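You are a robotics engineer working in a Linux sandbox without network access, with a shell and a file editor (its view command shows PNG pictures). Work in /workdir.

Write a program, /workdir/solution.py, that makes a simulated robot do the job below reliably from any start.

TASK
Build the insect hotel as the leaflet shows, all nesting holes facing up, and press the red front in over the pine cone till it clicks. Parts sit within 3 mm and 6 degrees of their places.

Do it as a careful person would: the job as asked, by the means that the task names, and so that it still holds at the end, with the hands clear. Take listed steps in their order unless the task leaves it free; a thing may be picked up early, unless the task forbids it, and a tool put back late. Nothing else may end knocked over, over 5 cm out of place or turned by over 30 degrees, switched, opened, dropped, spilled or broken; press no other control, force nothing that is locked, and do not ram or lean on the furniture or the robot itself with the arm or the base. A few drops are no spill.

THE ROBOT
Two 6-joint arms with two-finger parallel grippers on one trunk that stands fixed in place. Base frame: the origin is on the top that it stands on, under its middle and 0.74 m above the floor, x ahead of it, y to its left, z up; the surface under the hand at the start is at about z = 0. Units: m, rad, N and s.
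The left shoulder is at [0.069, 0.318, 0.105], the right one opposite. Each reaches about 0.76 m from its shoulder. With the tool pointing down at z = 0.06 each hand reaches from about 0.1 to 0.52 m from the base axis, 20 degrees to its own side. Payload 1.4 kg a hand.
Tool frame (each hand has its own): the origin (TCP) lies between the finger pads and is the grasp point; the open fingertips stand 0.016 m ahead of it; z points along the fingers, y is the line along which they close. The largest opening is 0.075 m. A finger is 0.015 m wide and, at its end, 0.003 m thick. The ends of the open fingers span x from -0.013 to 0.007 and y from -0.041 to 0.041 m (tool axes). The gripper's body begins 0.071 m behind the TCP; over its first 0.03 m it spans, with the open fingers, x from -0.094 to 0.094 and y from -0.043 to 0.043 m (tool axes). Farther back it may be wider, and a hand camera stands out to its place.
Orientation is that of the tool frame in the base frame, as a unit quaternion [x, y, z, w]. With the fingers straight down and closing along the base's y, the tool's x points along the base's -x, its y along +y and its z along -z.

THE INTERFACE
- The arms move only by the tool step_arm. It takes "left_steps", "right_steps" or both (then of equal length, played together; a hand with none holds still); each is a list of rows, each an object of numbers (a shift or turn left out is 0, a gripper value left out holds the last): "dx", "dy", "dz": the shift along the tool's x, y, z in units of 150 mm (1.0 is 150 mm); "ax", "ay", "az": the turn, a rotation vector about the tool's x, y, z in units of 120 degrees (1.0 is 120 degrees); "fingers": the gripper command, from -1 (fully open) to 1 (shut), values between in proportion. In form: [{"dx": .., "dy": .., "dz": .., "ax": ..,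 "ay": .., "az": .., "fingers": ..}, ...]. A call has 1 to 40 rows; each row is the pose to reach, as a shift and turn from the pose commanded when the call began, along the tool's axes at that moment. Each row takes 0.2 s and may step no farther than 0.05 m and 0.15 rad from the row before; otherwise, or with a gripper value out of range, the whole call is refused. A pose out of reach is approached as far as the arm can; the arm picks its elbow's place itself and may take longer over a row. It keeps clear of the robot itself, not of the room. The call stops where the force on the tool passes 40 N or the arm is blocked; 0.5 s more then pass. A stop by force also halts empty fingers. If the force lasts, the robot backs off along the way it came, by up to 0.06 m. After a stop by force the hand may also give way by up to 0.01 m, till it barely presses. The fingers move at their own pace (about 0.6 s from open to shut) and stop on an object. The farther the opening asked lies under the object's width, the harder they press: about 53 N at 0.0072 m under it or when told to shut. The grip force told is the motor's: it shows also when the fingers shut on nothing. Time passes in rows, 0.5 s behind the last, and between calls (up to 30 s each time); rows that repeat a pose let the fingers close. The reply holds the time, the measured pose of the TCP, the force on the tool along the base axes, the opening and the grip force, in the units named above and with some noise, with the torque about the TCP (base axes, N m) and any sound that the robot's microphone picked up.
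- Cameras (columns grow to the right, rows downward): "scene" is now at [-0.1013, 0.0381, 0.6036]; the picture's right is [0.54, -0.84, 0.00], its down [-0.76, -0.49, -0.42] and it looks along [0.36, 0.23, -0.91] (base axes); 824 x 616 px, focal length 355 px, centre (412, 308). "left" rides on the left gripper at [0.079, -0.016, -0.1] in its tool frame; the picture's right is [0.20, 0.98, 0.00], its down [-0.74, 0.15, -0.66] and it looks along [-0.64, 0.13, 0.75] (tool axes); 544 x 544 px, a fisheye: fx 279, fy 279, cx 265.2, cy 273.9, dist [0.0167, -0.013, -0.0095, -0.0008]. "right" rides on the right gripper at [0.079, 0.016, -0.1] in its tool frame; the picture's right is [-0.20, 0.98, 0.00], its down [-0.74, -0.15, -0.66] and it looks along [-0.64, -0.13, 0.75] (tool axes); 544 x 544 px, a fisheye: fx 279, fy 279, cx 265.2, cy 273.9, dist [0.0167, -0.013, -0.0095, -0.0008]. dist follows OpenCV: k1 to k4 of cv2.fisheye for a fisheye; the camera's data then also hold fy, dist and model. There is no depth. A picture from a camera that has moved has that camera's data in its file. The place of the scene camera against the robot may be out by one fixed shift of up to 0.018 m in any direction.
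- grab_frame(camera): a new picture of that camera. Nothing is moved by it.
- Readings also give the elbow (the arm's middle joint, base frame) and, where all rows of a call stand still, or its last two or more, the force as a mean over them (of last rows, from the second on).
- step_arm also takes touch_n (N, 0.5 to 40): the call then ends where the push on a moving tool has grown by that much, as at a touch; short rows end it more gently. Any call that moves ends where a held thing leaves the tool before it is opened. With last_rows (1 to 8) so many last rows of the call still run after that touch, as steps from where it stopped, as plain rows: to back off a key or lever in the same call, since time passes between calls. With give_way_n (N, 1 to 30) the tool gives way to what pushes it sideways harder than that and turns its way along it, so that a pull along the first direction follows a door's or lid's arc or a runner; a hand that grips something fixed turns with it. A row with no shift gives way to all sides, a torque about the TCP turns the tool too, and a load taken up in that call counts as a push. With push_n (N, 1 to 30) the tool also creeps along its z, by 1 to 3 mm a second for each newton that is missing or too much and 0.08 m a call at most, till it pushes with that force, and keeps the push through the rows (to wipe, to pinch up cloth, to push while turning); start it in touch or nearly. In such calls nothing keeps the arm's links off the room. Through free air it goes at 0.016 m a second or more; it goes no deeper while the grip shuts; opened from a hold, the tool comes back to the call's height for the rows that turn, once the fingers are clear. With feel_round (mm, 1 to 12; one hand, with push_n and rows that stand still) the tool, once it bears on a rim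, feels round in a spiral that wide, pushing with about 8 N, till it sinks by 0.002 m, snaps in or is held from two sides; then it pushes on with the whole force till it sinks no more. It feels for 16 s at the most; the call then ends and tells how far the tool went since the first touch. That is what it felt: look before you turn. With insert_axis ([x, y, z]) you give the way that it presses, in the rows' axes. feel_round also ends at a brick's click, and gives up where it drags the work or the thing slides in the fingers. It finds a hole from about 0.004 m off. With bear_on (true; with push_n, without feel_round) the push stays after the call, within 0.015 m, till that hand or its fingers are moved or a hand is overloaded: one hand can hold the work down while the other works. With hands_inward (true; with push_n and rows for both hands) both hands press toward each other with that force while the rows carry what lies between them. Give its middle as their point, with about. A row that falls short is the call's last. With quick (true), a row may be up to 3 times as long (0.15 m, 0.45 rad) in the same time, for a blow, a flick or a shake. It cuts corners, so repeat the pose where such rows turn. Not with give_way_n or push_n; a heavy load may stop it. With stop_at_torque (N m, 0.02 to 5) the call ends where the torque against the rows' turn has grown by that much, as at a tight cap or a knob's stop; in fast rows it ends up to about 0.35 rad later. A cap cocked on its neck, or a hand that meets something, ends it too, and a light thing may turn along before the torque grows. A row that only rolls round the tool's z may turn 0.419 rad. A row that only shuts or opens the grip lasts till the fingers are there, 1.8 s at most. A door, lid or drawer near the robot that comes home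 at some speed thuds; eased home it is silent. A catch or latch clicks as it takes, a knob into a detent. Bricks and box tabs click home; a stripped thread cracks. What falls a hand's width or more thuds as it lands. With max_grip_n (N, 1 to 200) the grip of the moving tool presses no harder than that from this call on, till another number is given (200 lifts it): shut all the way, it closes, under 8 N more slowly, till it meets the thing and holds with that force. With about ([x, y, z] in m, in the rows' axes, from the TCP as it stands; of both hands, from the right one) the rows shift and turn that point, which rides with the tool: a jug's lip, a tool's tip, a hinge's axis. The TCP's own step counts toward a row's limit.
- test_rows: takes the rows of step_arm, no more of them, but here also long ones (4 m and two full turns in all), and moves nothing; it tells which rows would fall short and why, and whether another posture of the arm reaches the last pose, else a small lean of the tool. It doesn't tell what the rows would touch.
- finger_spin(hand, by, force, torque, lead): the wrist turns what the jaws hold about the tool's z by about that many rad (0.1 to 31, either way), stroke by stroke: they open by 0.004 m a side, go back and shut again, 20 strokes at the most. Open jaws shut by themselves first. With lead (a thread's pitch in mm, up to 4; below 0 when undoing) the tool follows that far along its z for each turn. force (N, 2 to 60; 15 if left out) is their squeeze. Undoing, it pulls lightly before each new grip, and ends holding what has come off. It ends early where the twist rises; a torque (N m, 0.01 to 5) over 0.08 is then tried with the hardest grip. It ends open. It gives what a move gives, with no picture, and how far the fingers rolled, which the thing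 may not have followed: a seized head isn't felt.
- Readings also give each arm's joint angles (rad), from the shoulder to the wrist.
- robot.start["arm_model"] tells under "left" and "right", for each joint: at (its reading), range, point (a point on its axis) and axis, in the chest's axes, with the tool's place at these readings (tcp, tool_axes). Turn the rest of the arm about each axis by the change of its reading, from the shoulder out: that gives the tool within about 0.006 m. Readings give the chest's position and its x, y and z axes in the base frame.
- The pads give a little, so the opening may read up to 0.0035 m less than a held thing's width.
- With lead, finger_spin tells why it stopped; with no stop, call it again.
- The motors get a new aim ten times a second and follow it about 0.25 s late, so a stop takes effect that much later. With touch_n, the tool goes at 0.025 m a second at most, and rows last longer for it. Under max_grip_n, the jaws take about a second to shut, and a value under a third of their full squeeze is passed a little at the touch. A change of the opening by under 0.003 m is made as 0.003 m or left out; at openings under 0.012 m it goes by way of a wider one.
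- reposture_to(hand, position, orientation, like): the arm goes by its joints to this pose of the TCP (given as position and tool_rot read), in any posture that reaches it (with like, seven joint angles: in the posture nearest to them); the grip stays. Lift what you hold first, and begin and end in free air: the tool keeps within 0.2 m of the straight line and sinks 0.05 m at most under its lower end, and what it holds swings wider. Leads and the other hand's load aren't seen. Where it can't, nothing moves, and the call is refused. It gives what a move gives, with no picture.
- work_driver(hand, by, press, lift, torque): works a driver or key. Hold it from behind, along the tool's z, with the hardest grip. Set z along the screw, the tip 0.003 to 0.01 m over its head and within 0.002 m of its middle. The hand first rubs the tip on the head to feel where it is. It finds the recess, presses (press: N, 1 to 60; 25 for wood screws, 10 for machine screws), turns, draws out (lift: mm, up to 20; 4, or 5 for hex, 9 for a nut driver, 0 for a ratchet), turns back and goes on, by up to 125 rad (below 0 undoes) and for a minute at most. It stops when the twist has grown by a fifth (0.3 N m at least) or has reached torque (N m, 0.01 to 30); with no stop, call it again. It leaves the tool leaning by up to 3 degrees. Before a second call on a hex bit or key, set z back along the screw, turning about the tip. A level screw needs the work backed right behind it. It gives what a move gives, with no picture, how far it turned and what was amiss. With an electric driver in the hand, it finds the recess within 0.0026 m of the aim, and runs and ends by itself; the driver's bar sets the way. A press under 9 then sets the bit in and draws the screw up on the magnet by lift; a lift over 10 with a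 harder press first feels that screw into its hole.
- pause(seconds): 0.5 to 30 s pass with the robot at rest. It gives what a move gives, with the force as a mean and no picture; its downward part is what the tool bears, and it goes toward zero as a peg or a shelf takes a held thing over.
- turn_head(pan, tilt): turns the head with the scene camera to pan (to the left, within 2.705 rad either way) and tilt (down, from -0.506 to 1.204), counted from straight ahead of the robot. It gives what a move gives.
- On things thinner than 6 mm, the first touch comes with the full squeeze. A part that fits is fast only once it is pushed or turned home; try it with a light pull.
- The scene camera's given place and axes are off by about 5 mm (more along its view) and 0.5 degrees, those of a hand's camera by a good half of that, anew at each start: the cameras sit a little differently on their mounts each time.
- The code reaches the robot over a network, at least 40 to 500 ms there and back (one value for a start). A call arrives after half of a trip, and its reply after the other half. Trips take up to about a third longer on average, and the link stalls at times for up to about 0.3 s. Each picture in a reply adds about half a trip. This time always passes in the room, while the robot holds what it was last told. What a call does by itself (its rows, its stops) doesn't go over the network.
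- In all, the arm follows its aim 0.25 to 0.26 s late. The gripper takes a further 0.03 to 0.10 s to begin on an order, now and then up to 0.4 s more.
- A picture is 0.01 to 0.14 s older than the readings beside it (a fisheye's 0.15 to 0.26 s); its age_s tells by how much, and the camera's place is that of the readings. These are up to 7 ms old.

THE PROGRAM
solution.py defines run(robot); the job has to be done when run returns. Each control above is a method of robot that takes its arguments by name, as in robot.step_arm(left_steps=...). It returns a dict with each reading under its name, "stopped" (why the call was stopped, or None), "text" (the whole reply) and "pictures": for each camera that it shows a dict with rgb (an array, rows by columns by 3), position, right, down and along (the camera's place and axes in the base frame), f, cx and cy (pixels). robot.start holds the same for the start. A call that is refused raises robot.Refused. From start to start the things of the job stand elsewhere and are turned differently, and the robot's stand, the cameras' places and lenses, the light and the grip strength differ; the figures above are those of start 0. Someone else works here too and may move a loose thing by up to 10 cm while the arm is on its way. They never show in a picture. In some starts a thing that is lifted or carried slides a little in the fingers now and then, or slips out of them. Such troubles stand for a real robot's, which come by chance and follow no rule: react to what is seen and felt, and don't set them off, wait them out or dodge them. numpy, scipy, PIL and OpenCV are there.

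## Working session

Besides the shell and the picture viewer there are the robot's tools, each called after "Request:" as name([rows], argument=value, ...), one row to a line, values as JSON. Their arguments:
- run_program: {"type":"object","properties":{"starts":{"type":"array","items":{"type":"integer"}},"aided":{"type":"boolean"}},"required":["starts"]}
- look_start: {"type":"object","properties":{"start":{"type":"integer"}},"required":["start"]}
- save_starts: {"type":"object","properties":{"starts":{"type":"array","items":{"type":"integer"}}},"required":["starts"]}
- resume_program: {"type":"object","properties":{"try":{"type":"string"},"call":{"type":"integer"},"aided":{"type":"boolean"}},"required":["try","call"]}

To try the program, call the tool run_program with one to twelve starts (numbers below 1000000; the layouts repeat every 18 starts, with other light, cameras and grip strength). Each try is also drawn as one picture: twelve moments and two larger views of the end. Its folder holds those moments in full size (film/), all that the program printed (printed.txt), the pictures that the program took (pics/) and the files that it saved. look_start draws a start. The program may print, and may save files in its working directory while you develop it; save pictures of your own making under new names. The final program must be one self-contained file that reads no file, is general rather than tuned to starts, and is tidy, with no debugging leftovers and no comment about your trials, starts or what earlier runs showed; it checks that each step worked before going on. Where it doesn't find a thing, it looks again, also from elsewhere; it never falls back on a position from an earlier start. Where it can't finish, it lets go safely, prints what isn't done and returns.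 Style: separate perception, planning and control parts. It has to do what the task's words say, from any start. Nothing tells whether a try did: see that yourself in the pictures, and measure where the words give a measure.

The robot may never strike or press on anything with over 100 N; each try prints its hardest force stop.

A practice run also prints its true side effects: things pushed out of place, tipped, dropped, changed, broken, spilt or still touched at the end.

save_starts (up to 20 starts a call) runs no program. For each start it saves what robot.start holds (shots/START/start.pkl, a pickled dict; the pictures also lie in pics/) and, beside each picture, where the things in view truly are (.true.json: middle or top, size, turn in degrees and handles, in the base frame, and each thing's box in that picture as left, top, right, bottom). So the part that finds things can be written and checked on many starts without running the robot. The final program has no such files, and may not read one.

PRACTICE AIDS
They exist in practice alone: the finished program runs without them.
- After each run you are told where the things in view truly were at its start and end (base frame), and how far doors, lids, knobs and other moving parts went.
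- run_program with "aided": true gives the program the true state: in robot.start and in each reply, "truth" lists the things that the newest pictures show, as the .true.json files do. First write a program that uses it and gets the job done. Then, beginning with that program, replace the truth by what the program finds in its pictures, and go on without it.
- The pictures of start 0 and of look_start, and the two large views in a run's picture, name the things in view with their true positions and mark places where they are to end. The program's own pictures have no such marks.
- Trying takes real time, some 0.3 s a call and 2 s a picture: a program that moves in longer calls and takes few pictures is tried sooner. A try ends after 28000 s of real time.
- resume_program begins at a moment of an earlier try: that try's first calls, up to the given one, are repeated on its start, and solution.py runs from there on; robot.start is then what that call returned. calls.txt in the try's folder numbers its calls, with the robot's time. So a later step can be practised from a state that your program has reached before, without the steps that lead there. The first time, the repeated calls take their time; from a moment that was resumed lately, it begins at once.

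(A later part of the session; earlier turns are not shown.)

Request:
run_program(starts=[241,242,243,244,245,246,247,248,249,258], aided=true)

```text
start 241: the program ran to its end; ended at 290 s after 96 calls; force stops 0; side effects: none; picture: runs/038_start241/film.png
truly, at the start (base frame, m): short divider middle [0.4, 0.055, 0.038], turned 0.0 degrees; long divider middle [0.4, -0.005, 0.038], turned 0.0 degrees; bamboo tube middle [0.245, 0.57, 0.046], turned -90.0 degrees; bamboo tube middle [0.189, 0.577, 0.034], turned 83.0 degrees; bamboo tube middle [0.212, 0.361, 0.046], turned -50.0 degrees; bamboo tube middle [0.158, 0.432, 0.034], turned 146.0 degrees; bamboo tube middle [0.277, 0.664, 0.012], turned -177.0 degrees; bamboo tube middle [0.536, 0.557, 0.012], turned -90.0 degrees; bamboo tube middle [0.288, 0.344, 0.046], turned 21.0 degrees; bamboo tube middle [0.305, 0.39, 0.046], turned -100.0 degrees; drilled block middle [0.154, 0.213, 0.034], turned 153.0 degrees; drilled block middle [0.248, 0.057, 0.046], turned -111.0 degrees; drilled block middle [0.161, 0.077, 0.034], turned 140.0 degrees; nesting brick middle [0.174, -0.08, 0.04], turned -132.0 degrees; reed bundle middle [0.373, 0.364, 0.046], turned -122.0 degrees; pine cone middle [0.458, 0.395, 0.033], turned -90.0 degrees
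truly, at the end (base frame, m): short divider middle [0.4, 0.055, 0.038], turned 0.0 degrees; long divider middle [0.4, -0.005, 0.038], turned 0.0 degrees; bamboo tube middle [0.212, 0.361, 0.046], turned -50.0 degrees; bamboo tube middle [0.536, 0.557, 0.012], turned -90.0 degrees; bamboo tube middle [0.288, 0.344, 0.046], turned 21.0 degrees; bamboo tube middle [0.305, 0.39, 0.046], turned -100.0 degrees; drilled block middle [0.154, 0.213, 0.034], turned 153.0 degrees; drilled block middle [0.248, 0.057, 0.046], turned -111.0 degrees; drilled block middle [0.161, 0.077, 0.034], turned 140.0 degrees; nesting brick middle [0.174, -0.08, 0.04], turned -132.0 degrees; reed bundle middle [0.373, 0.364, 0.046], turned -122.0 degrees; pine cone middle [0.393, 0.219, 0.041], turned -18.0 degrees; roof board middle [0.4, -0.074, 0.052], turned 0.0 degrees; roof board middle [0.4, -0.139, 0.052], turned 0.0 degrees; gable front middle [0.416, 0.52, 0.024], turned -90.0 degrees; insect hotel case middle [0.347, 0.22, 0.052], turned -90.0 degrees

start 242: the program ran to its end; ended at 412 s after 113 calls; force stops 0; side effects: none; picture: runs/038_start242/film.png
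truly, at the start (base frame, m): short divider middle [0.4, -0.045, 0.038], turned 0.0 degrees; long divider middle [0.4, -0.105, 0.038], turned 0.0 degrees; bamboo tube middle [0.145, 0.446, 0.034], turned 9.0 degrees; bamboo tube middle [0.224, 0.508, 0.046], turned 1.0 degrees; bamboo tube middle [0.162, 0.235, 0.012], turned -92.0 degrees; bamboo tube middle [0.286, 0.504, 0.046], turned -15.0 degrees; bamboo tube middle [0.375, 0.518, 0.046], turned 165.0 degrees; bamboo tube middle [0.305, 0.35, 0.046], turned -150.0 degrees; bamboo tube middle [0.305, 0.29, 0.046], turned -100.0 degrees; drilled block middle [0.17, 0.115, 0.034], turned -149.0 degrees; drilled block middle [0.16, 0.017, 0.034], turned -15.0 degrees; drilled block middle [0.179, -0.06, 0.034], turned -33.0 degrees; nesting brick middle [0.257, -0.178, 0.046], turned -94.0 degrees; reed bundle middle [0.385, 0.29, 0.046], turned -90.0 degrees; pine cone middle [0.477, 0.309, 0.033], turned 56.0 degrees; roof board middle [0.4, -0.174, 0.052], turned 0.0 degrees
truly, at the end (base frame, m): short divider middle [0.4, -0.045, 0.038], turned 0.0 degrees; long divider middle [0.4, -0.105, 0.038], turned 0.0 degrees; bamboo tube middle [0.196, 0.371, 0.034], turned -157.0 degrees; bamboo tube middle [0.162, 0.235, 0.012], turned -92.0 degrees; bamboo tube middle [0.286, 0.504, 0.046], turned -15.0 degrees; bamboo tube middle [0.375, 0.518, 0.046], turned 165.0 degrees; bamboo tube middle [0.305, 0.35, 0.046], turned -150.0 degrees; bamboo tube middle [0.305, 0.29, 0.046], turned -100.0 degrees; drilled block middle [0.17, 0.115, 0.034], turned -149.0 degrees; drilled block middle [0.16, 0.017, 0.034], turned -15.0 degrees; drilled block middle [0.179, -0.06, 0.034], turned -33.0 degrees; nesting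 brick middle [0.257, -0.178, 0.046], turned -94.0 degrees; reed bundle middle [0.385, 0.29, 0.046], turned -90.0 degrees; pine cone middle [0.391, 0.12, 0.041], turned 143.0 degrees; roof board middle [0.4, -0.174, 0.052], turned 0.0 degrees; roof board middle [0.4, -0.239, 0.052], turned 0.0 degrees

start 243: the program ran to its end; ended at 289 s after 91 calls; force stops 0; side effects: none; picture: runs/038_start243/film.png
truly, at the start (base frame, m): short divider middle [0.4, -0.145, 0.038], turned 0.0 degrees; long divider middle [0.4, -0.205, 0.038], turned 0.0 degrees; bamboo tube middle [0.162, 0.331, 0.034], turned -35.0 degrees; bamboo tube middle [0.184, 0.417, 0.034], turned 123.0 degrees; bamboo tube middle [0.181, 0.127, 0.034], turned 43.0 degrees; bamboo tube middle [0.15, 0.051, 0.034], turned -150.0 degrees; bamboo tube middle [0.337, 0.417, 0.046], turned -172.0 degrees; bamboo tube middle [0.34, 0.323, 0.046], turned -129.0 degrees; bamboo tube middle [0.305, 0.25, 0.046], turned -150.0 degrees; bamboo tube middle [0.305, 0.19, 0.046], turned -100.0 degrees; drilled block middle [0.156, 0.197, 0.012], turned 98.0 degrees; drilled block middle [0.173, -0.258, 0.034], turned 57.0 degrees; drilled block middle [0.182, -0.06, 0.034], turned 7.0 degrees; nesting brick middle [0.213, -0.377, 0.046], turned 161.0 degrees; reed bundle middle [0.369, 0.157, 0.046], turned -38.0 degrees; pine cone middle [0.458, 0.195, 0.033], turned -90.0 degrees
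truly, at the end (base frame, m): short divider middle [0.4, -0.145, 0.038], turned 0.0 degrees; long divider middle [0.4, -0.205, 0.038], turned 0.0 degrees; bamboo tube middle [0.162, 0.331, 0.034], turned -35.0 degrees; bamboo tube middle [0.184, 0.417, 0.034], turned 123.0 degrees; bamboo tube middle [0.181, 0.127, 0.034], turned 43.0 degrees; bamboo tube middle [0.15, 0.051, 0.034], turned -150.0 degrees; bamboo tube middle [0.337, 0.417, 0.046], turned -172.0 degrees; bamboo tube middle [0.34, 0.323, 0.046], turned -129.0 degrees; bamboo tube middle [0.305, 0.25, 0.046], turned -150.0 degrees; bamboo tube middle [0.305, 0.19, 0.046], turned -100.0 degrees; drilled block middle [0.156, 0.197, 0.012], turned 98.0 degrees; drilled block middle [0.173, -0.258, 0.034], turned 57.0 degrees; drilled block middle [0.182, -0.06, 0.034], turned 7.0 degrees; nesting brick middle [0.213, -0.377, 0.046], turned 161.0 degrees; reed bundle middle [0.369, 0.157, 0.046], turned -38.0 degrees; pine cone middle [0.393, 0.019, 0.041], turned 16.0 degrees

start 244: the program ran to its end; ended at 311 s after 95 calls; force stops 0; side effects: none; picture: runs/038_start244/film.png
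truly, at the start (base frame, m): short divider middle [0.4, -0.245, 0.038], turned 0.0 degrees; long divider middle [0.4, -0.305, 0.038], turned 0.0 degrees; bamboo tube middle [0.189, 0.237, 0.034], turned -43.0 degrees; bamboo tube middle [0.17, 0.286, 0.012], turned -88.0 degrees; bamboo tube middle [0.149, 0.051, 0.034], turned 94.0 degrees; bamboo tube middle [0.195, 0.156, 0.034], turned 73.0 degrees; bamboo tube middle [0.305, 0.27, 0.046], turned 110.0 degrees; bamboo tube middle [0.292, 0.369, 0.012], turned -179.0 degrees; bamboo tube middle [0.305, 0.15, 0.046], turned -150.0 degrees; bamboo tube middle [0.305, 0.09, 0.046], turned -100.0 degrees; drilled block middle [0.282, -0.214, 0.046], turned 8.0 degrees; drilled block middle [0.158, -0.1, 0.034], turned 2.0 degrees; drilled block middle [0.19, -0.205, 0.034], turned 163.0 degrees; nesting brick middle [0.168, -0.439, 0.039], turned -121.0 degrees; reed bundle middle [0.385, 0.09, 0.046], turned -90.0 degrees; pine cone middle [0.468, 0.055, 0.033], turned 19.0 degrees
truly, at the end (base frame, m): short divider middle [0.4, -0.245, 0.038], turned 0.0 degrees; long divider middle [0.4, -0.305, 0.038], turned 0.0 degrees; bamboo tube middle [0.189, 0.237, 0.034], turned -43.0 degrees; bamboo tube middle [0.17, 0.286, 0.012], turned -88.0 degrees; bamboo tube middle [0.149, 0.051, 0.034], turned 94.0 degrees; bamboo tube middle [0.195, 0.156, 0.034], turned 73.0 degrees; bamboo tube middle [0.305, 0.27, 0.046], turned 110.0 degrees; bamboo tube middle [0.292, 0.369, 0.012], turned -179.0 degrees; bamboo tube middle [0.305, 0.15, 0.046], turned -150.0 degrees; bamboo tube middle [0.305, 0.09, 0.046], turned -100.0 degrees; drilled block middle [0.282, -0.214, 0.046], turned 8.0 degrees; drilled block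 middle [0.158, -0.1, 0.034], turned 2.0 degrees; drilled block middle [0.19, -0.205, 0.034], turned 163.0 degrees; nesting brick middle [0.168, -0.439, 0.039], turned -121.0 degrees; reed bundle middle [0.385, 0.09, 0.046], turned -90.0 degrees; pine cone middle [0.392, -0.081, 0.041], turned 60.0 degrees

start 245: the program ran to its end; ended at 314 s after 96 calls; force stops 0; side effects: none; picture: runs/038_start245/film.png
truly, at the start (base frame, m): short divider middle [0.4, -0.045, 0.038], turned 0.0 degrees; long divider middle [0.4, -0.105, 0.038], turned 0.0 degrees; bamboo tube middle [0.161, 0.442, 0.012], turned -89.0 degrees; bamboo tube middle [0.171, 0.555, 0.012], turned 49.0 degrees; bamboo tube middle [0.161, 0.35, 0.012], turned 90.0 degrees; bamboo tube middle [0.163, 0.018, 0.034], turned 27.0 degrees; bamboo tube middle [0.522, 0.385, 0.023], turned 94.0 degrees; bamboo tube middle [0.305, 0.41, 0.046], turned 160.0 degrees; bamboo tube middle [0.342, 0.352, 0.046], turned -156.0 degrees; bamboo tube middle [0.307, 0.249, 0.046], turned 72.0 degrees; drilled block middle [0.148, -0.075, 0.034], turned 176.0 degrees; drilled block middle [0.167, -0.162, 0.034], turned 93.0 degrees; drilled block middle [0.284, -0.159, 0.046], turned -135.0 degrees; nesting brick middle [0.217, -0.258, 0.046], turned 7.0 degrees; reed bundle middle [0.385, 0.29, 0.046], turned -90.0 degrees; pine cone middle [0.458, 0.295, 0.033], turned -90.0 degrees
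truly, at the end (base frame, m): short divider middle [0.4, -0.045, 0.038], turned 0.0 degrees; long divider middle [0.4, -0.105, 0.038], turned 0.0 degrees; bamboo tube middle [0.161, 0.442, 0.012], turned -89.0 degrees; bamboo tube middle [0.161, 0.35, 0.012], turned 90.0 degrees; bamboo tube middle [0.163, 0.018, 0.034], turned 27.0 degrees; bamboo tube middle [0.522, 0.385, 0.023], turned 94.0 degrees; bamboo tube middle [0.305, 0.41, 0.046], turned 160.0 degrees; bamboo tube middle [0.342, 0.352, 0.046], turned -156.0 degrees; bamboo tube middle [0.307, 0.249, 0.046], turned 72.0 degrees; drilled block middle [0.148, -0.075, 0.034], turned 176.0 degrees; drilled block middle [0.167, -0.162, 0.034], turned 93.0 degrees; drilled block middle [0.284, -0.159, 0.046], turned -135.0 degrees; nesting brick middle [0.217, -0.258, 0.046], turned 7.0 degrees; reed bundle middle [0.385, 0.29, 0.046], turned -90.0 degrees; pine cone middle [0.393, 0.119, 0.041], turned -3.0 degrees; roof board middle [0.4, -0.174, 0.052], turned 0.0 degrees

start 246: the program ran to its end; ended at 362 s after 104 calls; force stops 0; side effects: none; picture: runs/038_start246/film.png
truly, at the start (base frame, m): short divider middle [0.4, -0.045, 0.038], turned 0.0 degrees; long divider middle [0.4, -0.105, 0.038], turned 0.0 degrees; bamboo tube middle [0.153, 0.438, 0.034], turned 31.0 degrees; bamboo tube middle [0.273, 0.572, 0.012], turned 179.0 degrees; bamboo tube middle [0.174, 0.153, 0.034], turned 171.0 degrees; bamboo tube middle [0.197, 0.04, 0.034], turned 42.0 degrees; bamboo tube middle [0.336, 0.507, 0.046], turned 7.0 degrees; bamboo tube middle [0.433, 0.564, 0.012], turned 0.0 degrees; bamboo tube middle [0.341, 0.365, 0.046], turned 38.0 degrees; bamboo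 tube middle [0.305, 0.29, 0.046], turned -100.0 degrees; drilled block middle [0.177, -0.079, 0.039], turned 111.0 degrees; drilled block middle [0.153, 0.085, 0.034], turned -179.0 degrees; drilled block middle [0.279, -0.054, 0.046], turned 166.0 degrees; nesting brick middle [0.146, -0.257, 0.025], turned 79.0 degrees; reed bundle middle [0.385, 0.29, 0.046], turned -90.0 degrees; pine cone middle [0.454, 0.256, 0.033], turned -126.0 degrees
truly, at the end (base frame, m): short divider middle [0.4, -0.045, 0.038], turned 0.0 degrees; long divider middle [0.4, -0.105, 0.038], turned 0.0 degrees; bamboo tube middle [0.174, 0.153, 0.034], turned 171.0 degrees; bamboo tube middle [0.197, 0.04, 0.034], turned 42.0 degrees; bamboo tube middle [0.336, 0.507, 0.046], turned 7.0 degrees; bamboo tube middle [0.433, 0.564, 0.012], turned 0.0 degrees; bamboo tube middle [0.341, 0.365, 0.046], turned 38.0 degrees; bamboo tube middle [0.305, 0.29, 0.046], turned -100.0 degrees; drilled block middle [0.177, -0.079, 0.039], turned 111.0 degrees; drilled block middle [0.153, 0.085, 0.034], turned -179.0 degrees; drilled block middle [0.279, -0.054, 0.046], turned 166.0 degrees; nesting brick middle [0.146, -0.257, 0.025], turned 79.0 degrees; reed bundle middle [0.385, 0.29, 0.046], turned -90.0 degrees; pine cone middle [0.394, 0.119, 0.041], turned -79.0 degrees; roof board middle [0.4, -0.174, 0.052], turned 0.0 degrees; roof board middle [0.4, -0.239, 0.052], turned 0.0 degrees

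start 247: the program ran to its end; ended at 405 s after 124 calls; force stops 0; side effects: none; picture: runs/038_start247/film.png
truly, at the start (base frame, m): short divider middle [0.4, 0.055, 0.038], turned 0.0 degrees; long divider middle [0.4, -0.005, 0.038], turned 0.0 degrees; bamboo tube middle [0.168, 0.614, 0.034], turned 31.0 degrees; bamboo tube middle [0.177, 0.527, 0.034], turned 51.0 degrees; bamboo tube middle [0.173, 0.425, 0.034], turned 93.0 degrees; bamboo tube middle [0.187, 0.182, 0.034], turned 163.0 degrees; bamboo tube middle [0.35, 0.52, 0.046], turned -119.0 degrees; bamboo tube middle [0.486, 0.493, 0.046], turned -33.0 degrees; bamboo tube middle [0.305, 0.45, 0.046], turned -150.0 degrees; bamboo tube middle [0.305, 0.39, 0.046], turned -100.0 degrees; drilled block middle [0.156, -0.055, 0.034], turned -44.0 degrees; drilled block middle [0.181, 0.031, 0.034], turned 52.0 degrees; drilled block middle [0.247, 0.051, 0.046], turned -134.0 degrees; nesting brick middle [0.272, -0.168, 0.046], turned -167.0 degrees; reed bundle middle [0.389, 0.406, 0.046], turned -154.0 degrees; pine cone middle [0.458, 0.395, 0.033], turned -90.0 degrees
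truly, at the end (base frame, m): short divider middle [0.4, 0.055, 0.038], turned 0.0 degrees; long divider middle [0.4, -0.005, 0.038], turned 0.0 degrees; bamboo tube middle [0.187, 0.182, 0.034], turned 163.0 degrees; bamboo tube middle [0.35, 0.52, 0.046], turned -119.0 degrees; bamboo tube middle [0.486, 0.493, 0.046], turned -33.0 degrees; bamboo tube middle [0.305, 0.45, 0.046], turned -150.0 degrees; bamboo tube middle [0.305, 0.39, 0.046], turned -100.0 degrees; drilled block middle [0.156, -0.055, 0.034], turned -44.0 degrees; drilled block middle [0.181, 0.031, 0.034], turned 52.0 degrees; drilled block middle [0.247, 0.05, 0.046], turned -133.0 degrees; nesting brick middle [0.272, -0.168, 0.046], turned -167.0 degrees; reed bundle middle [0.389, 0.406, 0.046], turned -154.0 degrees; pine cone middle [0.391, 0.22, 0.041], turned -62.0 degrees; roof board middle [0.4, -0.074, 0.052], turned 0.0 degrees; roof board middle [0.4, -0.139, 0.052], turned 0.0 degrees; gable front middle [0.416, 0.52, 0.024], turned -90.0 degrees

start 248: the program ran to its end; ended at 347 s after 124 calls; force stops 0; side effects: none; picture: runs/038_start248/film.png
truly, at the start (base frame, m): short divider middle [0.4, -0.145, 0.038], turned 0.0 degrees; long divider middle [0.4, -0.205, 0.038], turned 0.0 degrees; bamboo tube middle [0.217, 0.408, 0.046], turned 146.0 degrees; bamboo tube middle [0.179, 0.031, 0.034], turned -179.0 degrees; bamboo tube middle [0.186, 0.189, 0.034], turned -173.0 degrees; bamboo tube middle [0.305, 0.37, 0.046], turned 110.0 degrees; bamboo tube middle [0.292, 0.459, 0.012], turned 2.0 degrees; bamboo tube middle [0.354, 0.271, 0.046], turned 11.0 degrees; bamboo tube middle [0.305, 0.19, 0.046], turned -100.0 degrees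; drilled block middle [0.283, -0.253, 0.046], turned -176.0 degrees; drilled block middle [0.16, 0.112, 0.034], turned -136.0 degrees; drilled block middle [0.177, -0.131, 0.034], turned -48.0 degrees; nesting brick middle [0.261, -0.354, 0.046], turned -174.0 degrees; reed bundle middle [0.385, 0.19, 0.046], turned -90.0 degrees; pine cone middle [0.448, 0.189, 0.033], turned 158.0 degrees; roof board middle [0.4, -0.274, 0.052], turned 0.0 degrees
truly, at the end (base frame, m): short divider middle [0.4, -0.145, 0.038], turned 0.0 degrees; long divider middle [0.4, -0.205, 0.038], turned 0.0 degrees; bamboo tube middle [0.168, 0.341, 0.034], turned -52.0 degrees; bamboo tube middle [0.217, 0.408, 0.046], turned 146.0 degrees; bamboo tube middle [0.179, 0.031, 0.034], turned -179.0 degrees; bamboo tube middle [0.186, 0.189, 0.034], turned -173.0 degrees; bamboo tube middle [0.305, 0.37, 0.046], turned 110.0 degrees; bamboo tube middle [0.292, 0.459, 0.012], turned 2.0 degrees; bamboo tube middle [0.354, 0.271, 0.046], turned 11.0 degrees; bamboo tube middle [0.305, 0.19, 0.046], turned -100.0 degrees; drilled block middle [0.283, -0.253, 0.046], turned -177.0 degrees; drilled block middle [0.16, 0.112, 0.034], turned -136.0 degrees; drilled block middle [0.177, -0.131, 0.034], turned -48.0 degrees; nesting brick middle [0.261, -0.354, 0.046], turned -174.0 degrees; reed bundle middle [0.385, 0.19, 0.046], turned -90.0 degrees; pine cone middle [0.394, 0.018, 0.041], turned 99.0 degrees

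start 249: the program ran to its end; ended at 424 s after 116 calls; force stops 0; side effects: none; picture: runs/038_start249/film.png
truly, at the start (base frame, m): short divider middle [0.4, -0.145, 0.038], turned 0.0 degrees; long divider middle [0.4, -0.205, 0.038], turned 0.0 degrees; bamboo tube middle [0.224, 0.41, 0.046], turned 102.0 degrees; bamboo tube middle [0.174, 0.315, 0.012], turned -83.0 degrees; bamboo tube middle [0.151, 0.213, 0.034], turned 89.0 degrees; bamboo tube middle [0.185, 0.142, 0.034], turned 49.0 degrees; bamboo tube middle [0.305, 0.37, 0.046], turned 110.0 degrees; bamboo tube middle [0.305, 0.31, 0.046], turned 160.0 degrees; bamboo tube middle [0.305, 0.25, 0.046], turned -150.0 degrees; bamboo tube middle [0.305, 0.19, 0.046], turned -100.0 degrees; drilled block middle [0.179, -0.215, 0.039], turned 53.0 degrees; drilled block middle [0.165, -0.075, 0.034], turned -128.0 degrees; drilled block middle [0.271, -0.196, 0.046], turned -145.0 degrees; nesting brick middle [0.173, -0.283, 0.034], turned -89.0 degrees; reed bundle middle [0.385, 0.19, 0.046], turned -90.0 degrees; pine cone middle [0.458, 0.195, 0.033], turned -90.0 degrees
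truly, at the end (base frame, m): short divider middle [0.4, -0.145, 0.038], turned 0.0 degrees; long divider middle [0.4, -0.205, 0.038], turned 0.0 degrees; bamboo tube middle [0.224, 0.41, 0.046], turned 101.0 degrees; bamboo tube middle [0.174, 0.315, 0.012], turned -83.0 degrees; bamboo tube middle [0.151, 0.213, 0.034], turned 89.0 degrees; bamboo tube middle [0.185, 0.142, 0.034], turned 49.0 degrees; bamboo tube middle [0.305, 0.37, 0.046], turned 110.0 degrees; bamboo tube middle [0.305, 0.31, 0.046], turned 160.0 degrees; bamboo tube middle [0.305, 0.25, 0.046], turned -150.0 degrees; bamboo tube middle [0.305, 0.19, 0.046], turned -100.0 degrees; drilled block middle [0.179, -0.215, 0.039], turned 53.0 degrees; drilled block middle [0.165, -0.075, 0.034], turned -128.0 degrees; drilled block middle [0.271, -0.196, 0.046], turned -145.0 degrees; nesting brick middle [0.173, -0.283, 0.034], turned -89.0 degrees; reed bundle middle [0.385, 0.19, 0.046], turned -90.0 degrees; pine cone middle [0.389, 0.019, 0.041], turned 15.0 degrees

start 258: the program ran to its end; ended at 337 s after 110 calls; force stops 0; side effects: none; picture: runs/038_start258/film.png
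truly, at the start (base frame, m): short divider middle [0.4, -0.345, 0.038], turned 0.0 degrees; long divider middle [0.4, -0.405, 0.038], turned 0.0 degrees; bamboo tube middle [0.166, 0.201, 0.012], turned 91.0 degrees; bamboo tube middle [0.193, 0.147, 0.034], turned 140.0 degrees; bamboo tube middle [0.172, 0.067, 0.012], turned -86.0 degrees; bamboo tube middle [0.145, -0.079, 0.034], turned 90.0 degrees; bamboo tube middle [0.298, 0.218, 0.046], turned 97.0 degrees; bamboo tube middle [0.393, 0.123, 0.046], turned -161.0 degrees; bamboo tube middle [0.403, 0.071, 0.046], turned 84.0 degrees; bamboo tube middle [0.305, -0.01, 0.046], turned -100.0 degrees; drilled block middle [0.278, -0.381, 0.046], turned 52.0 degrees; drilled block middle [0.165, -0.46, 0.034], turned 33.0 degrees; drilled block middle [0.189, -0.169, 0.034], turned -170.0 degrees; nesting brick middle [0.217, -0.575, 0.046], turned 168.0 degrees; reed bundle middle [0.387, 0.003, 0.046], turned 82.0 degrees; pine cone middle [0.461, 0.019, 0.033], turned 91.0 degrees
truly, at the end (base frame, m): short divider middle [0.4, -0.345, 0.038], turned 0.0 degrees; long divider middle [0.4, -0.405, 0.038], turned 0.0 degrees; bamboo tube middle [0.166, 0.201, 0.012], turned 91.0 degrees; bamboo tube middle [0.193, 0.147, 0.034], turned 140.0 degrees; bamboo tube middle [0.172, 0.067, 0.012], turned -86.0 degrees; bamboo tube middle [0.145, -0.079, 0.034], turned 90.0 degrees; bamboo tube middle [0.298, 0.218, 0.046], turned 97.0 degrees; bamboo tube middle [0.393, 0.123, 0.046], turned -161.0 degrees; bamboo tube middle [0.403, 0.071, 0.046], turned 84.0 degrees; bamboo tube middle [0.305, -0.01, 0.046], turned -100.0 degrees; drilled block middle [0.278, -0.381, 0.046], turned 52.0 degrees; drilled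 block middle [0.165, -0.46, 0.034], turned 33.0 degrees; drilled block middle [0.189, -0.169, 0.034], turned -170.0 degrees; nesting brick middle [0.217, -0.575, 0.046], turned 168.0 degrees; reed bundle middle [0.387, 0.003, 0.046], turned 83.0 degrees; pine cone middle [0.391, -0.181, 0.041], turned 76.0 degrees
```

```bash
cd /workdir; for d in runs/038_*; do echo "== $d"; grep -h "NOTE\|GAUGE\|stood\|CONE\|MISHAP\|^.\{0,20\}hotel [01]" $d/log.txt | cut -c1-210; done
```

```text
== runs/038_start241
  82  432 hotel 0.765 478 [0.3 -0.1 0.4 -3.0 -9.6 3.2] 30
  83  438 GAUGE -0.716 <85.8 -0.1 67.0 yaw75.3 lean-1.3,0.1> [0.9, 0.2, -0.3]
  88  447   stood [1.5 -1.6 3.2 -1.6 -8.8 -3.7] [92.2 -1.7 41.2] [1.2, 1.1, 1.3]
  89  447 NOTE in left true [0.66 -0.20 2.00] tilt 1 w 39.3
  92  452 NOTE free left true [1.66 -1.20 0.00] tilt 0 w 43.3
  95  458 hotel 0.824 356 [-0.2 0.6 -0.5 -0.0 -5.4 0.2] 32
  95  458 CONE 0.156 0.967 [2.39 -1.41] TRUE-believed [2.20 -1.64 0.50] tilt 0 [] 32
== runs/038_start242
  72  406 MISHAP a part isn't where it was
 102  487 hotel 0.776 481 [0.6 0.1 -2.0 3.5 -7.0 3.0] 38
 103  493 GAUGE 0.331 <86.8 -0.5 66.1 yaw90.6 lean-1.2,0.1> [2.6, 0.0, -0.9]
 105  499   stood [-0.30 0.02 1.15 -2.87 0.81 -2.48] [93.9 -0.0 40.2] [-0.1, -0.2, 1.2]
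 106  500 NOTE in left true [-0.65 -1.38 0.00] tilt 0 w 40.1
 109  506 NOTE free left true [-0.65 -0.38 0.00] tilt 0 w 44.1
 112  512 hotel 0.841 453 [0.4 0.8 -1.1 2.4 -6.7 -1.1] 40
 112  513 CONE 0.226 1 [-0.29 -0.50] TRUE-believed [-0.44 -0.69 0.50] tilt 0 [] 40
== runs/038_start243
  79  377 hotel 0.796 459 [-0.6 1.1 0.2 2.5 -6.0 3.4] 30
  80  383 GAUGE -0.435 <86.1 -0.4 65.5 yaw105.5 lean-1.2,0.1> [1.8, -0.8, 0.2]
  82  388   stood [1.6 -0.2 1.6 -7.9 -11.3 1.2] [93.4 -0.2 40.0] [1.0, 0.1, 1.0]
  83  389 NOTE in left true [1.62 -2.42 0.00] tilt 1 w 39.2
  86  394 NOTE free left true [2.62 -2.42 0.00] tilt 0 w 43.2
  89  401 hotel 0.872 332 [-0.9 1.0 0.3 3.5 -6.9 3.3] 32
  89  402 CONE 0.273 0.933 [1.80 -0.81] TRUE-believed [2.88 -2.36 0.50] tilt 0 [] 32
== runs/038_start244
  82  432 hotel 0.754 486 [-0.8 -0.4 0.7 3.4 -7.8 2.6] 30
  83  438 GAUGE 1.28 <87.8 -1.1 65.5 yaw45.6 lean-1.2,0.1> [1.3, -0.7, 0.4]
  85  443   stood [0.78 -0.25 2.39 -1.83 -0.94 -1.69] [94.1 -0.3 40.1] [-0.3, 0.6, 2.0]
  86  444 NOTE in left true [0.81 -0.85 3.00] tilt 1 w 40.6
  89  450 NOTE free left true [1.81 -0.85 0.00] tilt 0 w 44.5
  94  464 hotel 0.833 349 [2.0 -0.6 -0.1 -3.3 -3.8 -6.1] 32
  94  464 CONE 0.299 0.967 [0.30 0.40] TRUE-believed [-1.01 0.23 0.50] tilt 0 [] 32
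== runs/038_start245
  82  405 hotel 0.797 496 [0.5 -0.6 -0.6 2.2 -6.7 2.3] 30
  83  411 GAUGE 0.478 <87.0 -0.6 67.1 yaw90.1 lean-1.5,0.4> [1.6, -0.2, 0.6]
  88  419   stood [0.3 -1.1 2.2 -6.6 -3.8 -1.4] [94.2 -1.2 40.8] [-1.2, 0.0, 0.8]
  89  420 NOTE in left true [0.54 0.42 2.00] tilt 1 w 40.4
  92  424 NOTE free left true [1.54 -0.58 0.00] tilt 0 w 44.4
  95  430 hotel 0.882 339 [1.9 -0.0 -0.5 3.1 -7.9 -0.2] 32
  95  431 CONE 0.264 1 [0.30 -1.40] TRUE-believed [0.08 -0.94 0.50] tilt 0 [] 32
== runs/038_start246
  90  436 hotel 0.784 481 [0.0 -0.4 -1.0 -0.3 -6.2 3.7] 34
  91  442 GAUGE -0.103 <86.4 -0.7 65.9 yaw45.2 lean-1.1,0.4> [1.6, -0.9, -0.9]
  96  453   stood [1.13 -0.48 2.23 -1.38 -3.01 0.88] [92.5 -0.5 40.1] [0.5, 0.1, 0.1]
  97  454 NOTE in left true [0.97 -1.01 1.00] tilt 3 w 39.9
 100  460 NOTE free left true [2.97 -1.02 0.00] tilt 0 w 43.9
 103  466 hotel 0.833 333 [0.2 0.4 -0.8 2.6 -7.0 3.2] 36
 103  467 CONE 0.213 1 [2.70 -0.50] TRUE-believed [2.77 -1.72 0.50] tilt 0 [] 36
== runs/038_start247
 112  485 hotel 0.774 482 [0.1 -0.9 -0.5 -1.5 -7.8 1.3] 40
 113  491 GAUGE 1.68 <88.2 -0.5 68.0 yaw-15.0 lean-1.9,0.4> [1.8, 0.3, 0.3]
 116  498   stood [-0.4 -0.3 2.0 -6.6 2.5 -4.6] [93.6 -0.3 41.3] [0.1, -0.6, 0.9]
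 117  500 NOTE in left true [-1.06 0.81 2.00] tilt 0 w 40.5
 120  507 NOTE free left true [-0.06 0.81 0.00] tilt 0 w 46
 123  513 hotel 0.847 332 [0.7 1.1 -0.0 3.9 -5.3 1.0] 42
 123  513 CONE 0.2 1 [-0.60 -0.80] TRUE-believed [-0.74 -1.23 0.50] tilt 0 [] 42
== runs/038_start248
 109  398 hotel 0.751 481 [-1.4 1.6 -0.2 9.7 2.3 2.8] 40
 110  404 GAUGE -1.36 <85.1 -0.9 66.0 yaw-104.5 lean-1.0,0.0> [2.1, -1.1, 0.3]
 115  412   stood [2.5 -1.6 2.0 -12.5 -13.1 -1.3] [93.5 -1.7 41.0] [0.0, 0.1, 2.3]
 116  413 NOTE in left true [3.4 -3.9 2.0] tilt 2 w 39.6
 119  418 NOTE free left true [4.4 -3.9 0.0] tilt 0 w 43.7
 122  424 hotel 0.838 339 [0.5 0.2 0.7 6.6 -3.1 5.7] 42
 122  425 CONE 0.209 0.967 [2.98 -2.32] TRUE-believed [2.50 -2.70 0.50] tilt 0 [] 42
== runs/038_start249
 101  526 hotel 0.74 502 [2.0 2.5 -2.3 1.2 -15.2 -9.0] 38
 102  532 GAUGE 2.07 <88.6 -0.9 65.3 yaw105.6 lean-1.4,0.3> [1.4, 0.0, -0.6]
 107  542   stood [-0.7 -0.4 3.0 0.5 3.2 -2.5] [94.7 -0.4 40.2] [-0.9, 1.3, 0.9]
 108  544 NOTE in left true [-4.0 -2.7 3.0] tilt 0 w 39.7
 111  550 NOTE free left true [-4.0 -2.7 0.0] tilt 0 w 43.9
 114  556 hotel 0.828 349 [1.8 1.2 -1.7 1.3 -17.4 -14.6] 40
 114  557 CONE 0.218 1 [-1.79 -0.82] TRUE-believed [-3.8 -0.8 0.5] tilt 0 [] 40
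== runs/038_start258
  96  471 hotel 0.799 499 [0.9 -1.0 -0.1 3.1 -7.2 -3.3] 34
  97  477 GAUGE -0.836 <85.7 1.4 65.4 yaw-15.4 lean-1.0,-0.0> [1.9, 0.0, -0.6]
 102  484   stood [-0.7 -0.0 1.4 3.6 -3.0 4.4] [91.1 0.0 41.2] [0.0, 0.2, 0.8]
 103  485 NOTE in right true [-0.88 0.32 0.00] tilt 1 w 39.1
 106  490 NOTE free right true [-0.88 0.32 0.00] tilt 0 w 43.2
 109  495 hotel 0.858 258 [-0.3 -0.2 -0.1 -2.6 -4.5 -0.2] 36
 109  496 CONE 0.243 1 [0.00 -0.80] TRUE-believed [0.35 -0.75 0.50] tilt 0 [] 36
```

```bash
cd /workdir
cat src/e_control.py; cat src/d2_planner.py; grep -n "CONE" src/b_kit.py
```

```text
# =============================================================================
# Control
# =============================================================================

class Arm:
    """One arm: its readings, its moves and what it holds (`held`, at the pose `grip` in the tool's axes).

    `setbacks` are tool poses at which something went wrong for it.
    """

    STIFFNESS = np.array([80.0, 80.0, 80.0, 10.0, 10.0, 10.0])
    FRICTION = np.array([3.0, 4.5, 4.0, 4.0, 4.5, 4.0]) / 1000

    def __init__(self, robot, hand):
        self.robot, self.hand, self.reply = robot, hand, robot.start
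        self.kinematics = Kinematics(hand, robot.start)
        self.model = Calibration(self.kinematics, inverse(self.reading) @ View(self.picture()).pose)
        self.rest = np.array([1.3 if hand == "left" else -1.3, -0.1, 0, -0.15, 0, 0])
        self.aim, self.aim_is_known = self.angles, False
        self.trim, self.drag = np.zeros(6), np.zeros(6)
        self.held = self.grip = None
        self.span, self.sounds, self.setbacks = 0.0, "", []

    @property
    def reading(self):
        return make_pose(self.reply[self.hand + "_position"],
                         Rotation.from_quat(self.reply[self.hand + "_tool_rot"]).as_matrix())

    @property
    def angles(self):
        return self.kinematics.angles(self.reading)

    @property
    def tool(self):
        return self.model.tool(self.angles)

    @property
    def opening(self):
        return self.reply[self.hand + "_width"]

    def has_heard_a_click(self):
        return "snap" in self.sounds or "click" in self.sounds

    def has_lost_its_load(self):
        if self.reply["stopped"]:
            self.reply = self.robot.pause(seconds=1.0)
        return self.opening < self.span - 4.5 * MM

    def picture(self):
        return self.robot.grab_frame(camera=self.hand)["pictures"][self.hand]

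    def _play(self, postures, opening=None, **options):
        """Commands one posture a row. Tells whether the robot went through all of them."""
        postures = np.clip(postures, self.kinematics.limits[0] + 0.01, self.kinematics.limits[1] - 0.01)
        for first in range(0, len(postures), 40):
            part = postures[first:first + 40]
            changes = difference(inverse(self.kinematics.tool(self.aim)) @ self.kinematics.tool(part), np.eye(4))
            rows = [dict(zip(("dx", "dy", "dz", "ax", "ay", "az"), row))
                    for row in (changes / np.repeat([0.15, 120 * DEG], 3)).tolist()]
            if opening is not None:
                rows[0]["fingers"] = float(np.clip(1 - 2 * opening / FULL_OPENING, -1, 1))
            self.reply = self.robot.step_arm(**{self.hand + "_steps": rows}, **options)
            self.aim = part[-1]
            self.sounds += str(self.reply.get("heard") or "")
            trace_call(self, len(rows))  # dev
            if self.reply["stopped"] or any("out of reach" in key for key in self.reply):
                self.aim, self.aim_is_known, self.drag = self.angles, False, np.zeros(6)
                return False
        return True

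    def confirm_aim(self):
        """After a stop the commanded pose is only roughly known: sets it anew. For free air only."""
        if not self.aim_is_known:
            pose = self.kinematics.tool(self.aim)
            with contextlib.suppress(self.robot.Refused):
                self.reply = self.robot.reposture_to(
                    hand=self.hand, position=pose[:3, 3].tolist(), like=self.reply[self.hand + "_joint angles"],
                    orientation=Rotation.from_matrix(pose[:3, :3]).as_quat().tolist())
                self.aim_is_known = True

    def exertion(self, angles, point, force):
        """How far beyond these angles the soft joints must be commanded to exert the force at the point."""
        return self.kinematics.torques(angles, point, force) / self.STIFFNESS

    def _sag(self, angles):
        if not self.held:
            return np.zeros(6)
        return self.exertion(angles, (self.kinematics.tool(angles) @ self.grip)[:3, 3], [0, 0, self.held.kind.weight])

    def swing(self, postures, opening=None):
        """Goes from posture to posture, easing in and out at each; briskly if the hand is empty."""
        self.trim, self.drag = np.zeros(6), np.zeros(6)
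        rows = [self.aim]
        for posture in postures:
            start, end = rows[-1], posture + self._sag(posture)
            tools = self.kinematics.tool(np.linspace(start, end, 21))
            distance, angle = gap(tools[1:], tools[:-1])
            count = 2 + int(20 * np.pi / 2 * max(distance.max() / (0.024 if self.held else 0.045), angle.max() / 0.14))
            rows += [start + (end - start) * (1 - np.cos(np.pi * (row + 1) / count)) / 2 for row in range(count)]
        return self._play(np.array(rows[1:] + rows[-1:]), opening)

    def glide(self, tools, pace=3 * MM, opening=None):
        """Takes the tool slowly along straight lines through these true poses, by `pace` a row.

        Each joint is commanded ahead by as much as its friction holds it back.
        """
        postures = [self.aim - self.trim - self._sag(self.aim) - self.FRICTION * self.drag]
        for tool in tools:
            if self.kinematics.margin(self.model.angles(tool)) < -0.02:
                raise Mishap("a pose is out of reach")
            start = self.model.tool(postures[-1])
            distance, angle = gap(tool, start)
            count = 1 + int(max(distance, 0.08 * angle) / pace)
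            postures += list(self.model.angles(nudged(start, np.outer(np.arange(1, count + 1) / count, difference(tool, start)))))
        rows = []
        for before, posture in zip(postures, postures[1:]):
            self.drag = np.clip(self.drag + (posture - before) / 0.003, -1, 1)
            rows.append(posture + self.trim + self._sag(posture) + self.FRICTION * self.drag)
        return self._play(np.array(rows + rows[-1:]), opening)

    def settle(self, tool, point, tolerance=2 * MM):
        """Corrects the command until a point (in the tool's axes) is within tolerance of where this pose puts it."""
        wanted = self.model.angles(tool)
        for _ in range(3):
            if np.linalg.norm(apply(self.tool, point) - apply(tool, point)) < tolerance:
                return
            correction = np.clip(0.6 * (wanted - self.angles), -0.02, 0.02)
            self.trim = self.trim + correction
            self._play(np.array([self.aim + correction] * 2))

    def relax(self):
        """Commands the arm to where it is, so that it presses on nothing."""
        self.swing([self.angles])

    def open(self, opening):
        self._play(np.array([self.aim] * 3), opening)

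    def shut(self, squeeze=200):
        self._play(np.array([self.aim] * 4), 0.0, max_grip_n=squeeze)
        self.span = self.opening

    def bear_down(self, angles, point, forces):
        """From these angles pushes the point (in the tool's axes) with each force in turn, without leaning the tool."""
        point = apply(self.kinematics.tool(angles), point)
        rows = [self.aim]
        for force in forces:
            end = angles + self.exertion(angles, point, force)
            rows += list(np.linspace(rows[-1], end, 2 + int(np.abs(end - rows[-1]).max() / 0.025))[1:])
        return self._play(np.array(rows[1:] + rows[-1:]))


def way_up(tools):
    """The direction nearest to straight up in which open fingers come off what lies between them."""
    closing = tools[..., :3, 1]
    return unit([0, 0, 1] - closing * closing[..., 2:])


def hovering(tools, corners):
    """The tool poses, drawn back along their way up till the fingertips are clear of a part with these corners."""
    up = way_up(tools)[..., None, :]
    height = np.sum(corners * up, axis=-1).max(axis=-1) - np.sum(apply(tools, FINGERTIPS) * up, axis=-1).min(axis=-1)
    drawn = tools.copy()
    drawn[..., :3, 3] += up[..., 0, :] * (height[..., None] + 12 * MM)
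    return drawn


SCOOPS = np.array([np.eye(4)] + [shift(0, 12 * MM * side, 10 * MM) @ turn(0, -25 * DEG * side)
                                 @ shift(0, -40 * MM * side, -16 * MM) for side in SIDES])


def lower_finger(tools):
    """The side (1 or -1) of the finger that is right under the other one, or 0."""
    return -(tools[..., 2, 1] / 0.9).astype(int)


def scooping(tools):
    """The tool poses for grasps that may be level, at the edge of a board that lies on its key.

    There the hand slants and opens fully, so that its lower finger goes under the edge and tips the board up.
    """
    return tools @ SCOOPS[lower_finger(tools)]


def drawn_back(tools):
    """Where scooping tools start to slide along the ground."""
    drawn = tools.copy()
    drawn[..., :2, 3] -= 16 * MM * tools[..., :2, 2]
    return drawn


def flanking(point, normal):
    """Tool poses that have the tips of the shut fingers at this point and a flank of them facing along the level normal."""
    yaw = np.arctan2(normal[1], normal[0])
    tools = np.array([turn(2, yaw + side * np.pi / 2) @ turn(1, np.pi + pitch * DEG)
                      for side in SIDES for pitch in range(-40, 50, 10)])
    tips = apply(tools, FINGERTIPS)
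    tools[:, :3, 3] = point - np.column_stack([tips[..., :2].mean(axis=1), tips[..., 2].min(axis=1)])
    return tools


class Leg:
    """One carry: the arm takes the thing with `grasp` (the tool in the thing's axes), opened to `opening`.

    It brings it to the pose `station` on the table, or else into its seat; either turned by `symmetry`.
    With a `width` of zero, the shut fingers only shove it there.
    """

    def __init__(self, thing, arm, grasp, width, opening, station, symmetry):
        self.thing, self.arm, self.grasp, self.width = thing, arm, grasp, width
        self.is_scoop = lower_finger(thing.pose @ grasp) != 0
        self.opening = FULL_OPENING if self.is_scoop else opening
        self.station, self.symmetry = station, symmetry


class Planner:
    """Chooses part, arm and grasp, by way of stations on the table where no one grasp does it all.

    Its cost tables have the axes arm, pose, symmetry and grasp.
    """

    CLEARANCES, RELEASE, ELBOW_ROOM, REGRASP = (18 * MM, 8 * MM), 6 * MM, 0.16, 2.5

    def __init__(self, scene, arms, obstacles, kind):
        self.scene, self.arms, self.obstacles, self.kind = scene, arms, obstacles, kind

    def _costs(self, arm, poses, tools, openings, obstacles, seat=None):
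        """What it costs the arm to hold the part in each pose with that tool pose, and to open the fingers there."""
        way = [tools, hovering(tools, apply(poses, self.kind.shape.corners))]
        if seat:
            way += [self.scene.hotel @ step @ inverse(poses[0]) @ tools for step in (seat.above, seat.way[-1])]
        postures = np.array([arm.model.angles(step, 2) for step in way])
        margin, ease = arm.kinematics.margin(postures).min(axis=0), leeway(arm, postures).min(axis=0)
        frames = arm.model.frames(np.nan_to_num(postures[0]))
        drop = np.maximum(-headroom(frames, openings, obstacles), 0)
        if seat and seat.hand is not None:
            drop = np.where(gap(tools, self.scene.hotel @ seat.hand)[1] < 3 * DEG, 0.0, 1.0)
        crowding = np.clip((-headroom(frames, openings, obstacles, True) - drop) / (10 * MM), 0, 1)
        costs = np.maximum(1 - ease / 0.25, 0) ** 2 + np.maximum(0.04 - ease, 0) / 0.025 + 6 * (ease < 0)
        costs += drop / (15 * MM if seat else 0.6 * MM) + 0.5 * crowding
        costs += 1 + tools[:, 2, 2] + 3 * np.abs(tools[:, 2, 1])
        if seat and self.kind is FRONT:
            costs += np.linalg.norm(frames[:, 3:5, :2, 3] - tools[:, None, :2, 3], axis=2).sum(axis=1) / 0.1
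        if seat and self.kind in (BOARD, BLOCK):
            costs += 1.5 * self.REGRASP * (tools[:, 2, 2] > -np.cos(36 * DEG))
        for setback in arm.setbacks:
            distance = np.linalg.norm(tools[:, :2, 3] - setback[:2, 3], axis=1)
            costs += 3 * np.exp(-(distance / 0.025) ** 2 - (gap(tools, setback)[1] / 0.35) ** 2)
        return np.where((margin > 0.04) & (ease > -0.12) & (drop <= (seat.drop if seat else 3 * MM)), costs, np.inf)

    def _table(self, poses, clearance, without=None, seat=None):
        """The costs of all grasps of the part in these poses, with the fingers opened by so much."""
        kind = self.kind
        tools = poses[:, None, None] @ (kind.symmetries[:, None] @ kind.grasps)
        costs = np.full((len(self.arms), *tools.shape[:3]), np.inf)
        scoops = (lower_finger(tools) != 0) & kind.at_thin_edge & (without is not None)
        tools[scoops] = scooping(tools[scoops])
        for arm, table in zip(self.arms, costs):
            chosen = np.argwhere((tools[..., 2, 2] < -0.3) & (scoops | (np.abs(tools[..., 2, 1]) < (0.75 if without else 0.55))))
            chosen = chosen[arm.kinematics.margin(arm.kinematics.angles(tools[tuple(chosen.T)])) > -0.03]
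            obstacles = self.obstacles(arm, without)
            for first in range(0, len(chosen), 1000):
                index = pose, _, grasp = tuple(chosen[first:first + 1000].T)
                openings = np.where(scoops[index], FULL_OPENING, np.minimum(kind.widths[grasp] + clearance, FULL_OPENING))
                table[index] = self._costs(arm, poses[pose], tools[index], openings, obstacles, seat)
            index = np.nonzero(scoops & np.isfinite(table))
            if len(index[0]):
                at_start = self._costs(arm, poses[index[0]], drawn_back(tools[index]), FULL_OPENING, obstacles)
                table[index] = np.maximum(table[index], at_start)
        return costs

    def _stations(self, without=None):
        """Poses in which the part can be put down on free and even ground."""
        kind, obstacles = self.kind, Obstacles(self.scene.bodies(without))
        places = apply(self.scene.jig, grid(*WORK_AREA, 0.015))
        places[:, 2] = self.scene.ground(places)
        reach = np.min([np.linalg.norm(places[:, :2] - arm.kinematics.base[:2], axis=1) for arm in self.arms], axis=0)
        places = places[(reach > 0.17) & (reach < 0.42) & (places[:, 2] < (MAT_TOP + 1) * MM)]
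        stations = []
        for rest in kind.rests:
            turns = len(kind.symmetries) if rest is UPRIGHT else 1
            for yaw in np.arange(0, 360 / turns, 30) * DEG:
                pose = shift(z=-apply(rest, kind.shape.corners)[:, 2].min()) @ turn(2, yaw) @ rest
                footprint = places[:, None] + apply(pose, kind.inside) * 1.15
                free = places[(obstacles.height(footprint, 3).max(axis=1) < places[:, 2] + 2 * MM)
                              & (np.abs(self.scene.off_the_mat(footprint)).min(axis=1) > 10 * MM)
                              & (np.ptp(self.scene.ground(footprint), axis=1) == 0)]
                if len(free):
                    middle = np.linalg.norm(free - [0.2, 0, 0], axis=1).argmin()
                    stations += [make_pose(place) @ pose for place in free[spread_out(free, middle, 40 if turns > 2 else 14)]]
        return np.reshape(stations, (-1, 4, 4))

    def _best_leg(self, things, targets, stations):
        """The cheapest leg and its cost, given the cost table of the places to go to: the seat, then the stations."""
        best, least = None, np.inf
        onward = targets.min(axis=(1, 2))[:, None, None] + self.kind.grasp_costs
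        for thing, (narrow, clearance) in itertools.product(things, enumerate(self.CLEARANCES)):
            costs = self._table(thing.pose[None], clearance, thing) + onward + 0.7 * narrow + thing.troubles
            if costs.min() < least:
                least = costs.min()
                arm, _, symmetry, grasp = np.unravel_index(costs.argmin(), costs.shape)
                target, turned = np.unravel_index(targets[arm, ..., grasp].argmin(), targets.shape[1:3])
                symmetry, width = self.kind.symmetries[symmetry], self.kind.widths[grasp]
                best = Leg(thing, self.arms[arm], symmetry @ self.kind.grasps[grasp], width, min(width + clearance, FULL_OPENING),
                           stations[target - 1] if target else None, self.kind.symmetries[turned] @ inverse(symmetry))
        return best, least

    def toward(self, seat, things):
        """The first leg of the best way to get one of these things into the seat, or None."""
        only = things[0] if len(things) == 1 else None
        targets = into_seat = self._table((self.scene.hotel @ seat.pose)[None], self.RELEASE, only, seat)
        leg, cost = self._best_leg(things, into_seat, None)
        if cost > self.REGRASP + 1:
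            stations = self._stations()
            at_stations = self._table(stations, self.CLEARANCES[0])
            for _ in range(4):
                onward = at_stations + targets.min(axis=(1, 2))[:, None, None] + self.kind.grasp_costs
                targets = np.hstack([into_seat, at_stations + onward.min(axis=(0, 2, 3))[:, None, None] + self.REGRASP])
            leg, cost = self._best_leg(things, targets, stations)
        log("plan", self.kind.name, cost, into_seat.min(axis=(1, 2, 3)))  # dev
        return leg

    def aside(self, thing, place):
        """A leg that only takes this part well away from a place, or None."""
        stations = self._stations()
        stations = stations[np.linalg.norm(stations[:, :3, 3] - place, axis=1) > self.ELBOW_ROOM]
        costs = self._table(np.array([thing.pose, *stations]), self.CLEARANCES[0])
        costs[:, 0] = np.inf
        costs[:, 1:] += self.REGRASP * (1 - stations[:, 2, 2, None, None])
        return self._best_leg([thing], costs, stations)[0]

    def shove(self, thing):
        """For a flat part that no hand can take, a leg that shoves it to where one is likely to, or None."""
        obstacles, points = Obstacles(self.scene.bodies(thing)), apply(thing.pose, self.kind.shape.points)
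        ground, best, least = self.scene.ground(thing.position[None])[0], None, np.inf
        axes = [unit(side * axis * [1, 1, 0]) for axis in thing.pose[:3, :3].T for side in SIDES if abs(axis[2]) < 0.5]
        for normal, offset, length in itertools.product(axes, (-0.025, 0, 0.025), (0.05, 0.1, 0.15)):
            behind = ((points - thing.position) @ normal).min() - 12 * MM
            start = thing.position + behind * normal + offset * np.cross([0, 0, 1], normal)
            moves = np.outer(np.linspace(0, length, 16), unit(thing.position - start))
            track = apply(inverse(self.scene.jig), thing.position + moves)[:, :2]
            outside = np.abs(track - np.clip(track, *WORK_AREA.T)).sum(axis=1)
            if outside[-1] > outside[0] or obstacles.headroom(points + moves[4:, None], 0).min() < -4 * MM:
                continue
            goal = shift(*moves[-1, :2], self.scene.ground(thing.position + moves[-1:])[0] - ground) @ thing.pose
            doubts = nudged(goal, [[0, 0, 0, 0, 0, yaw] for yaw in (-0.2, 0, 0.2)])
            onward = np.minimum(self._table(doubts, self.CLEARANCES[0], thing).min(axis=(0, 2, 3)), 12).mean() + 5 * length
            tools = flanking(np.append(start[:2], ground + 4 * MM), normal)
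            for arm in self.arms if onward < least else ():
                room = self.obstacles(arm, thing)
                costs = onward + np.max([self._costs(arm, thing.pose[None], shift(*move) @ tools, 0.0, room)
                                         for move in moves[::3]], axis=0)
                if costs.min() < least:
                    least, grasp = costs.min(), inverse(thing.pose) @ tools[costs.argmin()]
                    best = Leg(thing, arm, grasp, 0.0, 0.0, goal, np.eye(4))
        log("shove", least)  # dev
        return best

    def refuge(self, arm):
        """A station at which the arm can put down what it holds, or None."""
        poses = (self._stations(arm.held)[:, None] @ self.kind.symmetries).reshape(-1, 4, 4)
        poses = poses[(poses @ inverse(arm.grip))[:, 2, 2] < -0.3]
        opening = min(arm.opening + self.CLEARANCES[0], FULL_OPENING)
        costs = self._costs(arm, poses, poses @ inverse(arm.grip), opening, self.obstacles(arm, arm.held))
        return poses[costs.argmin()] if np.isfinite(costs).any() else None
186:CONE = Kind("pine cone",
190:CONE_RADIUS = 19.5 * MM
200:KINDS = [FRONT, BOARD, BRICK, LONG_DIVIDER, SHORT_DIVIDER, BUNDLE, TUBE, BLOCK, CONE]
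272:    Seat(CONE, 96, 0, [(0, 0, 5), (0, 0, -28)], slack=3, hand=turn(1, 152 * DEG)),
```

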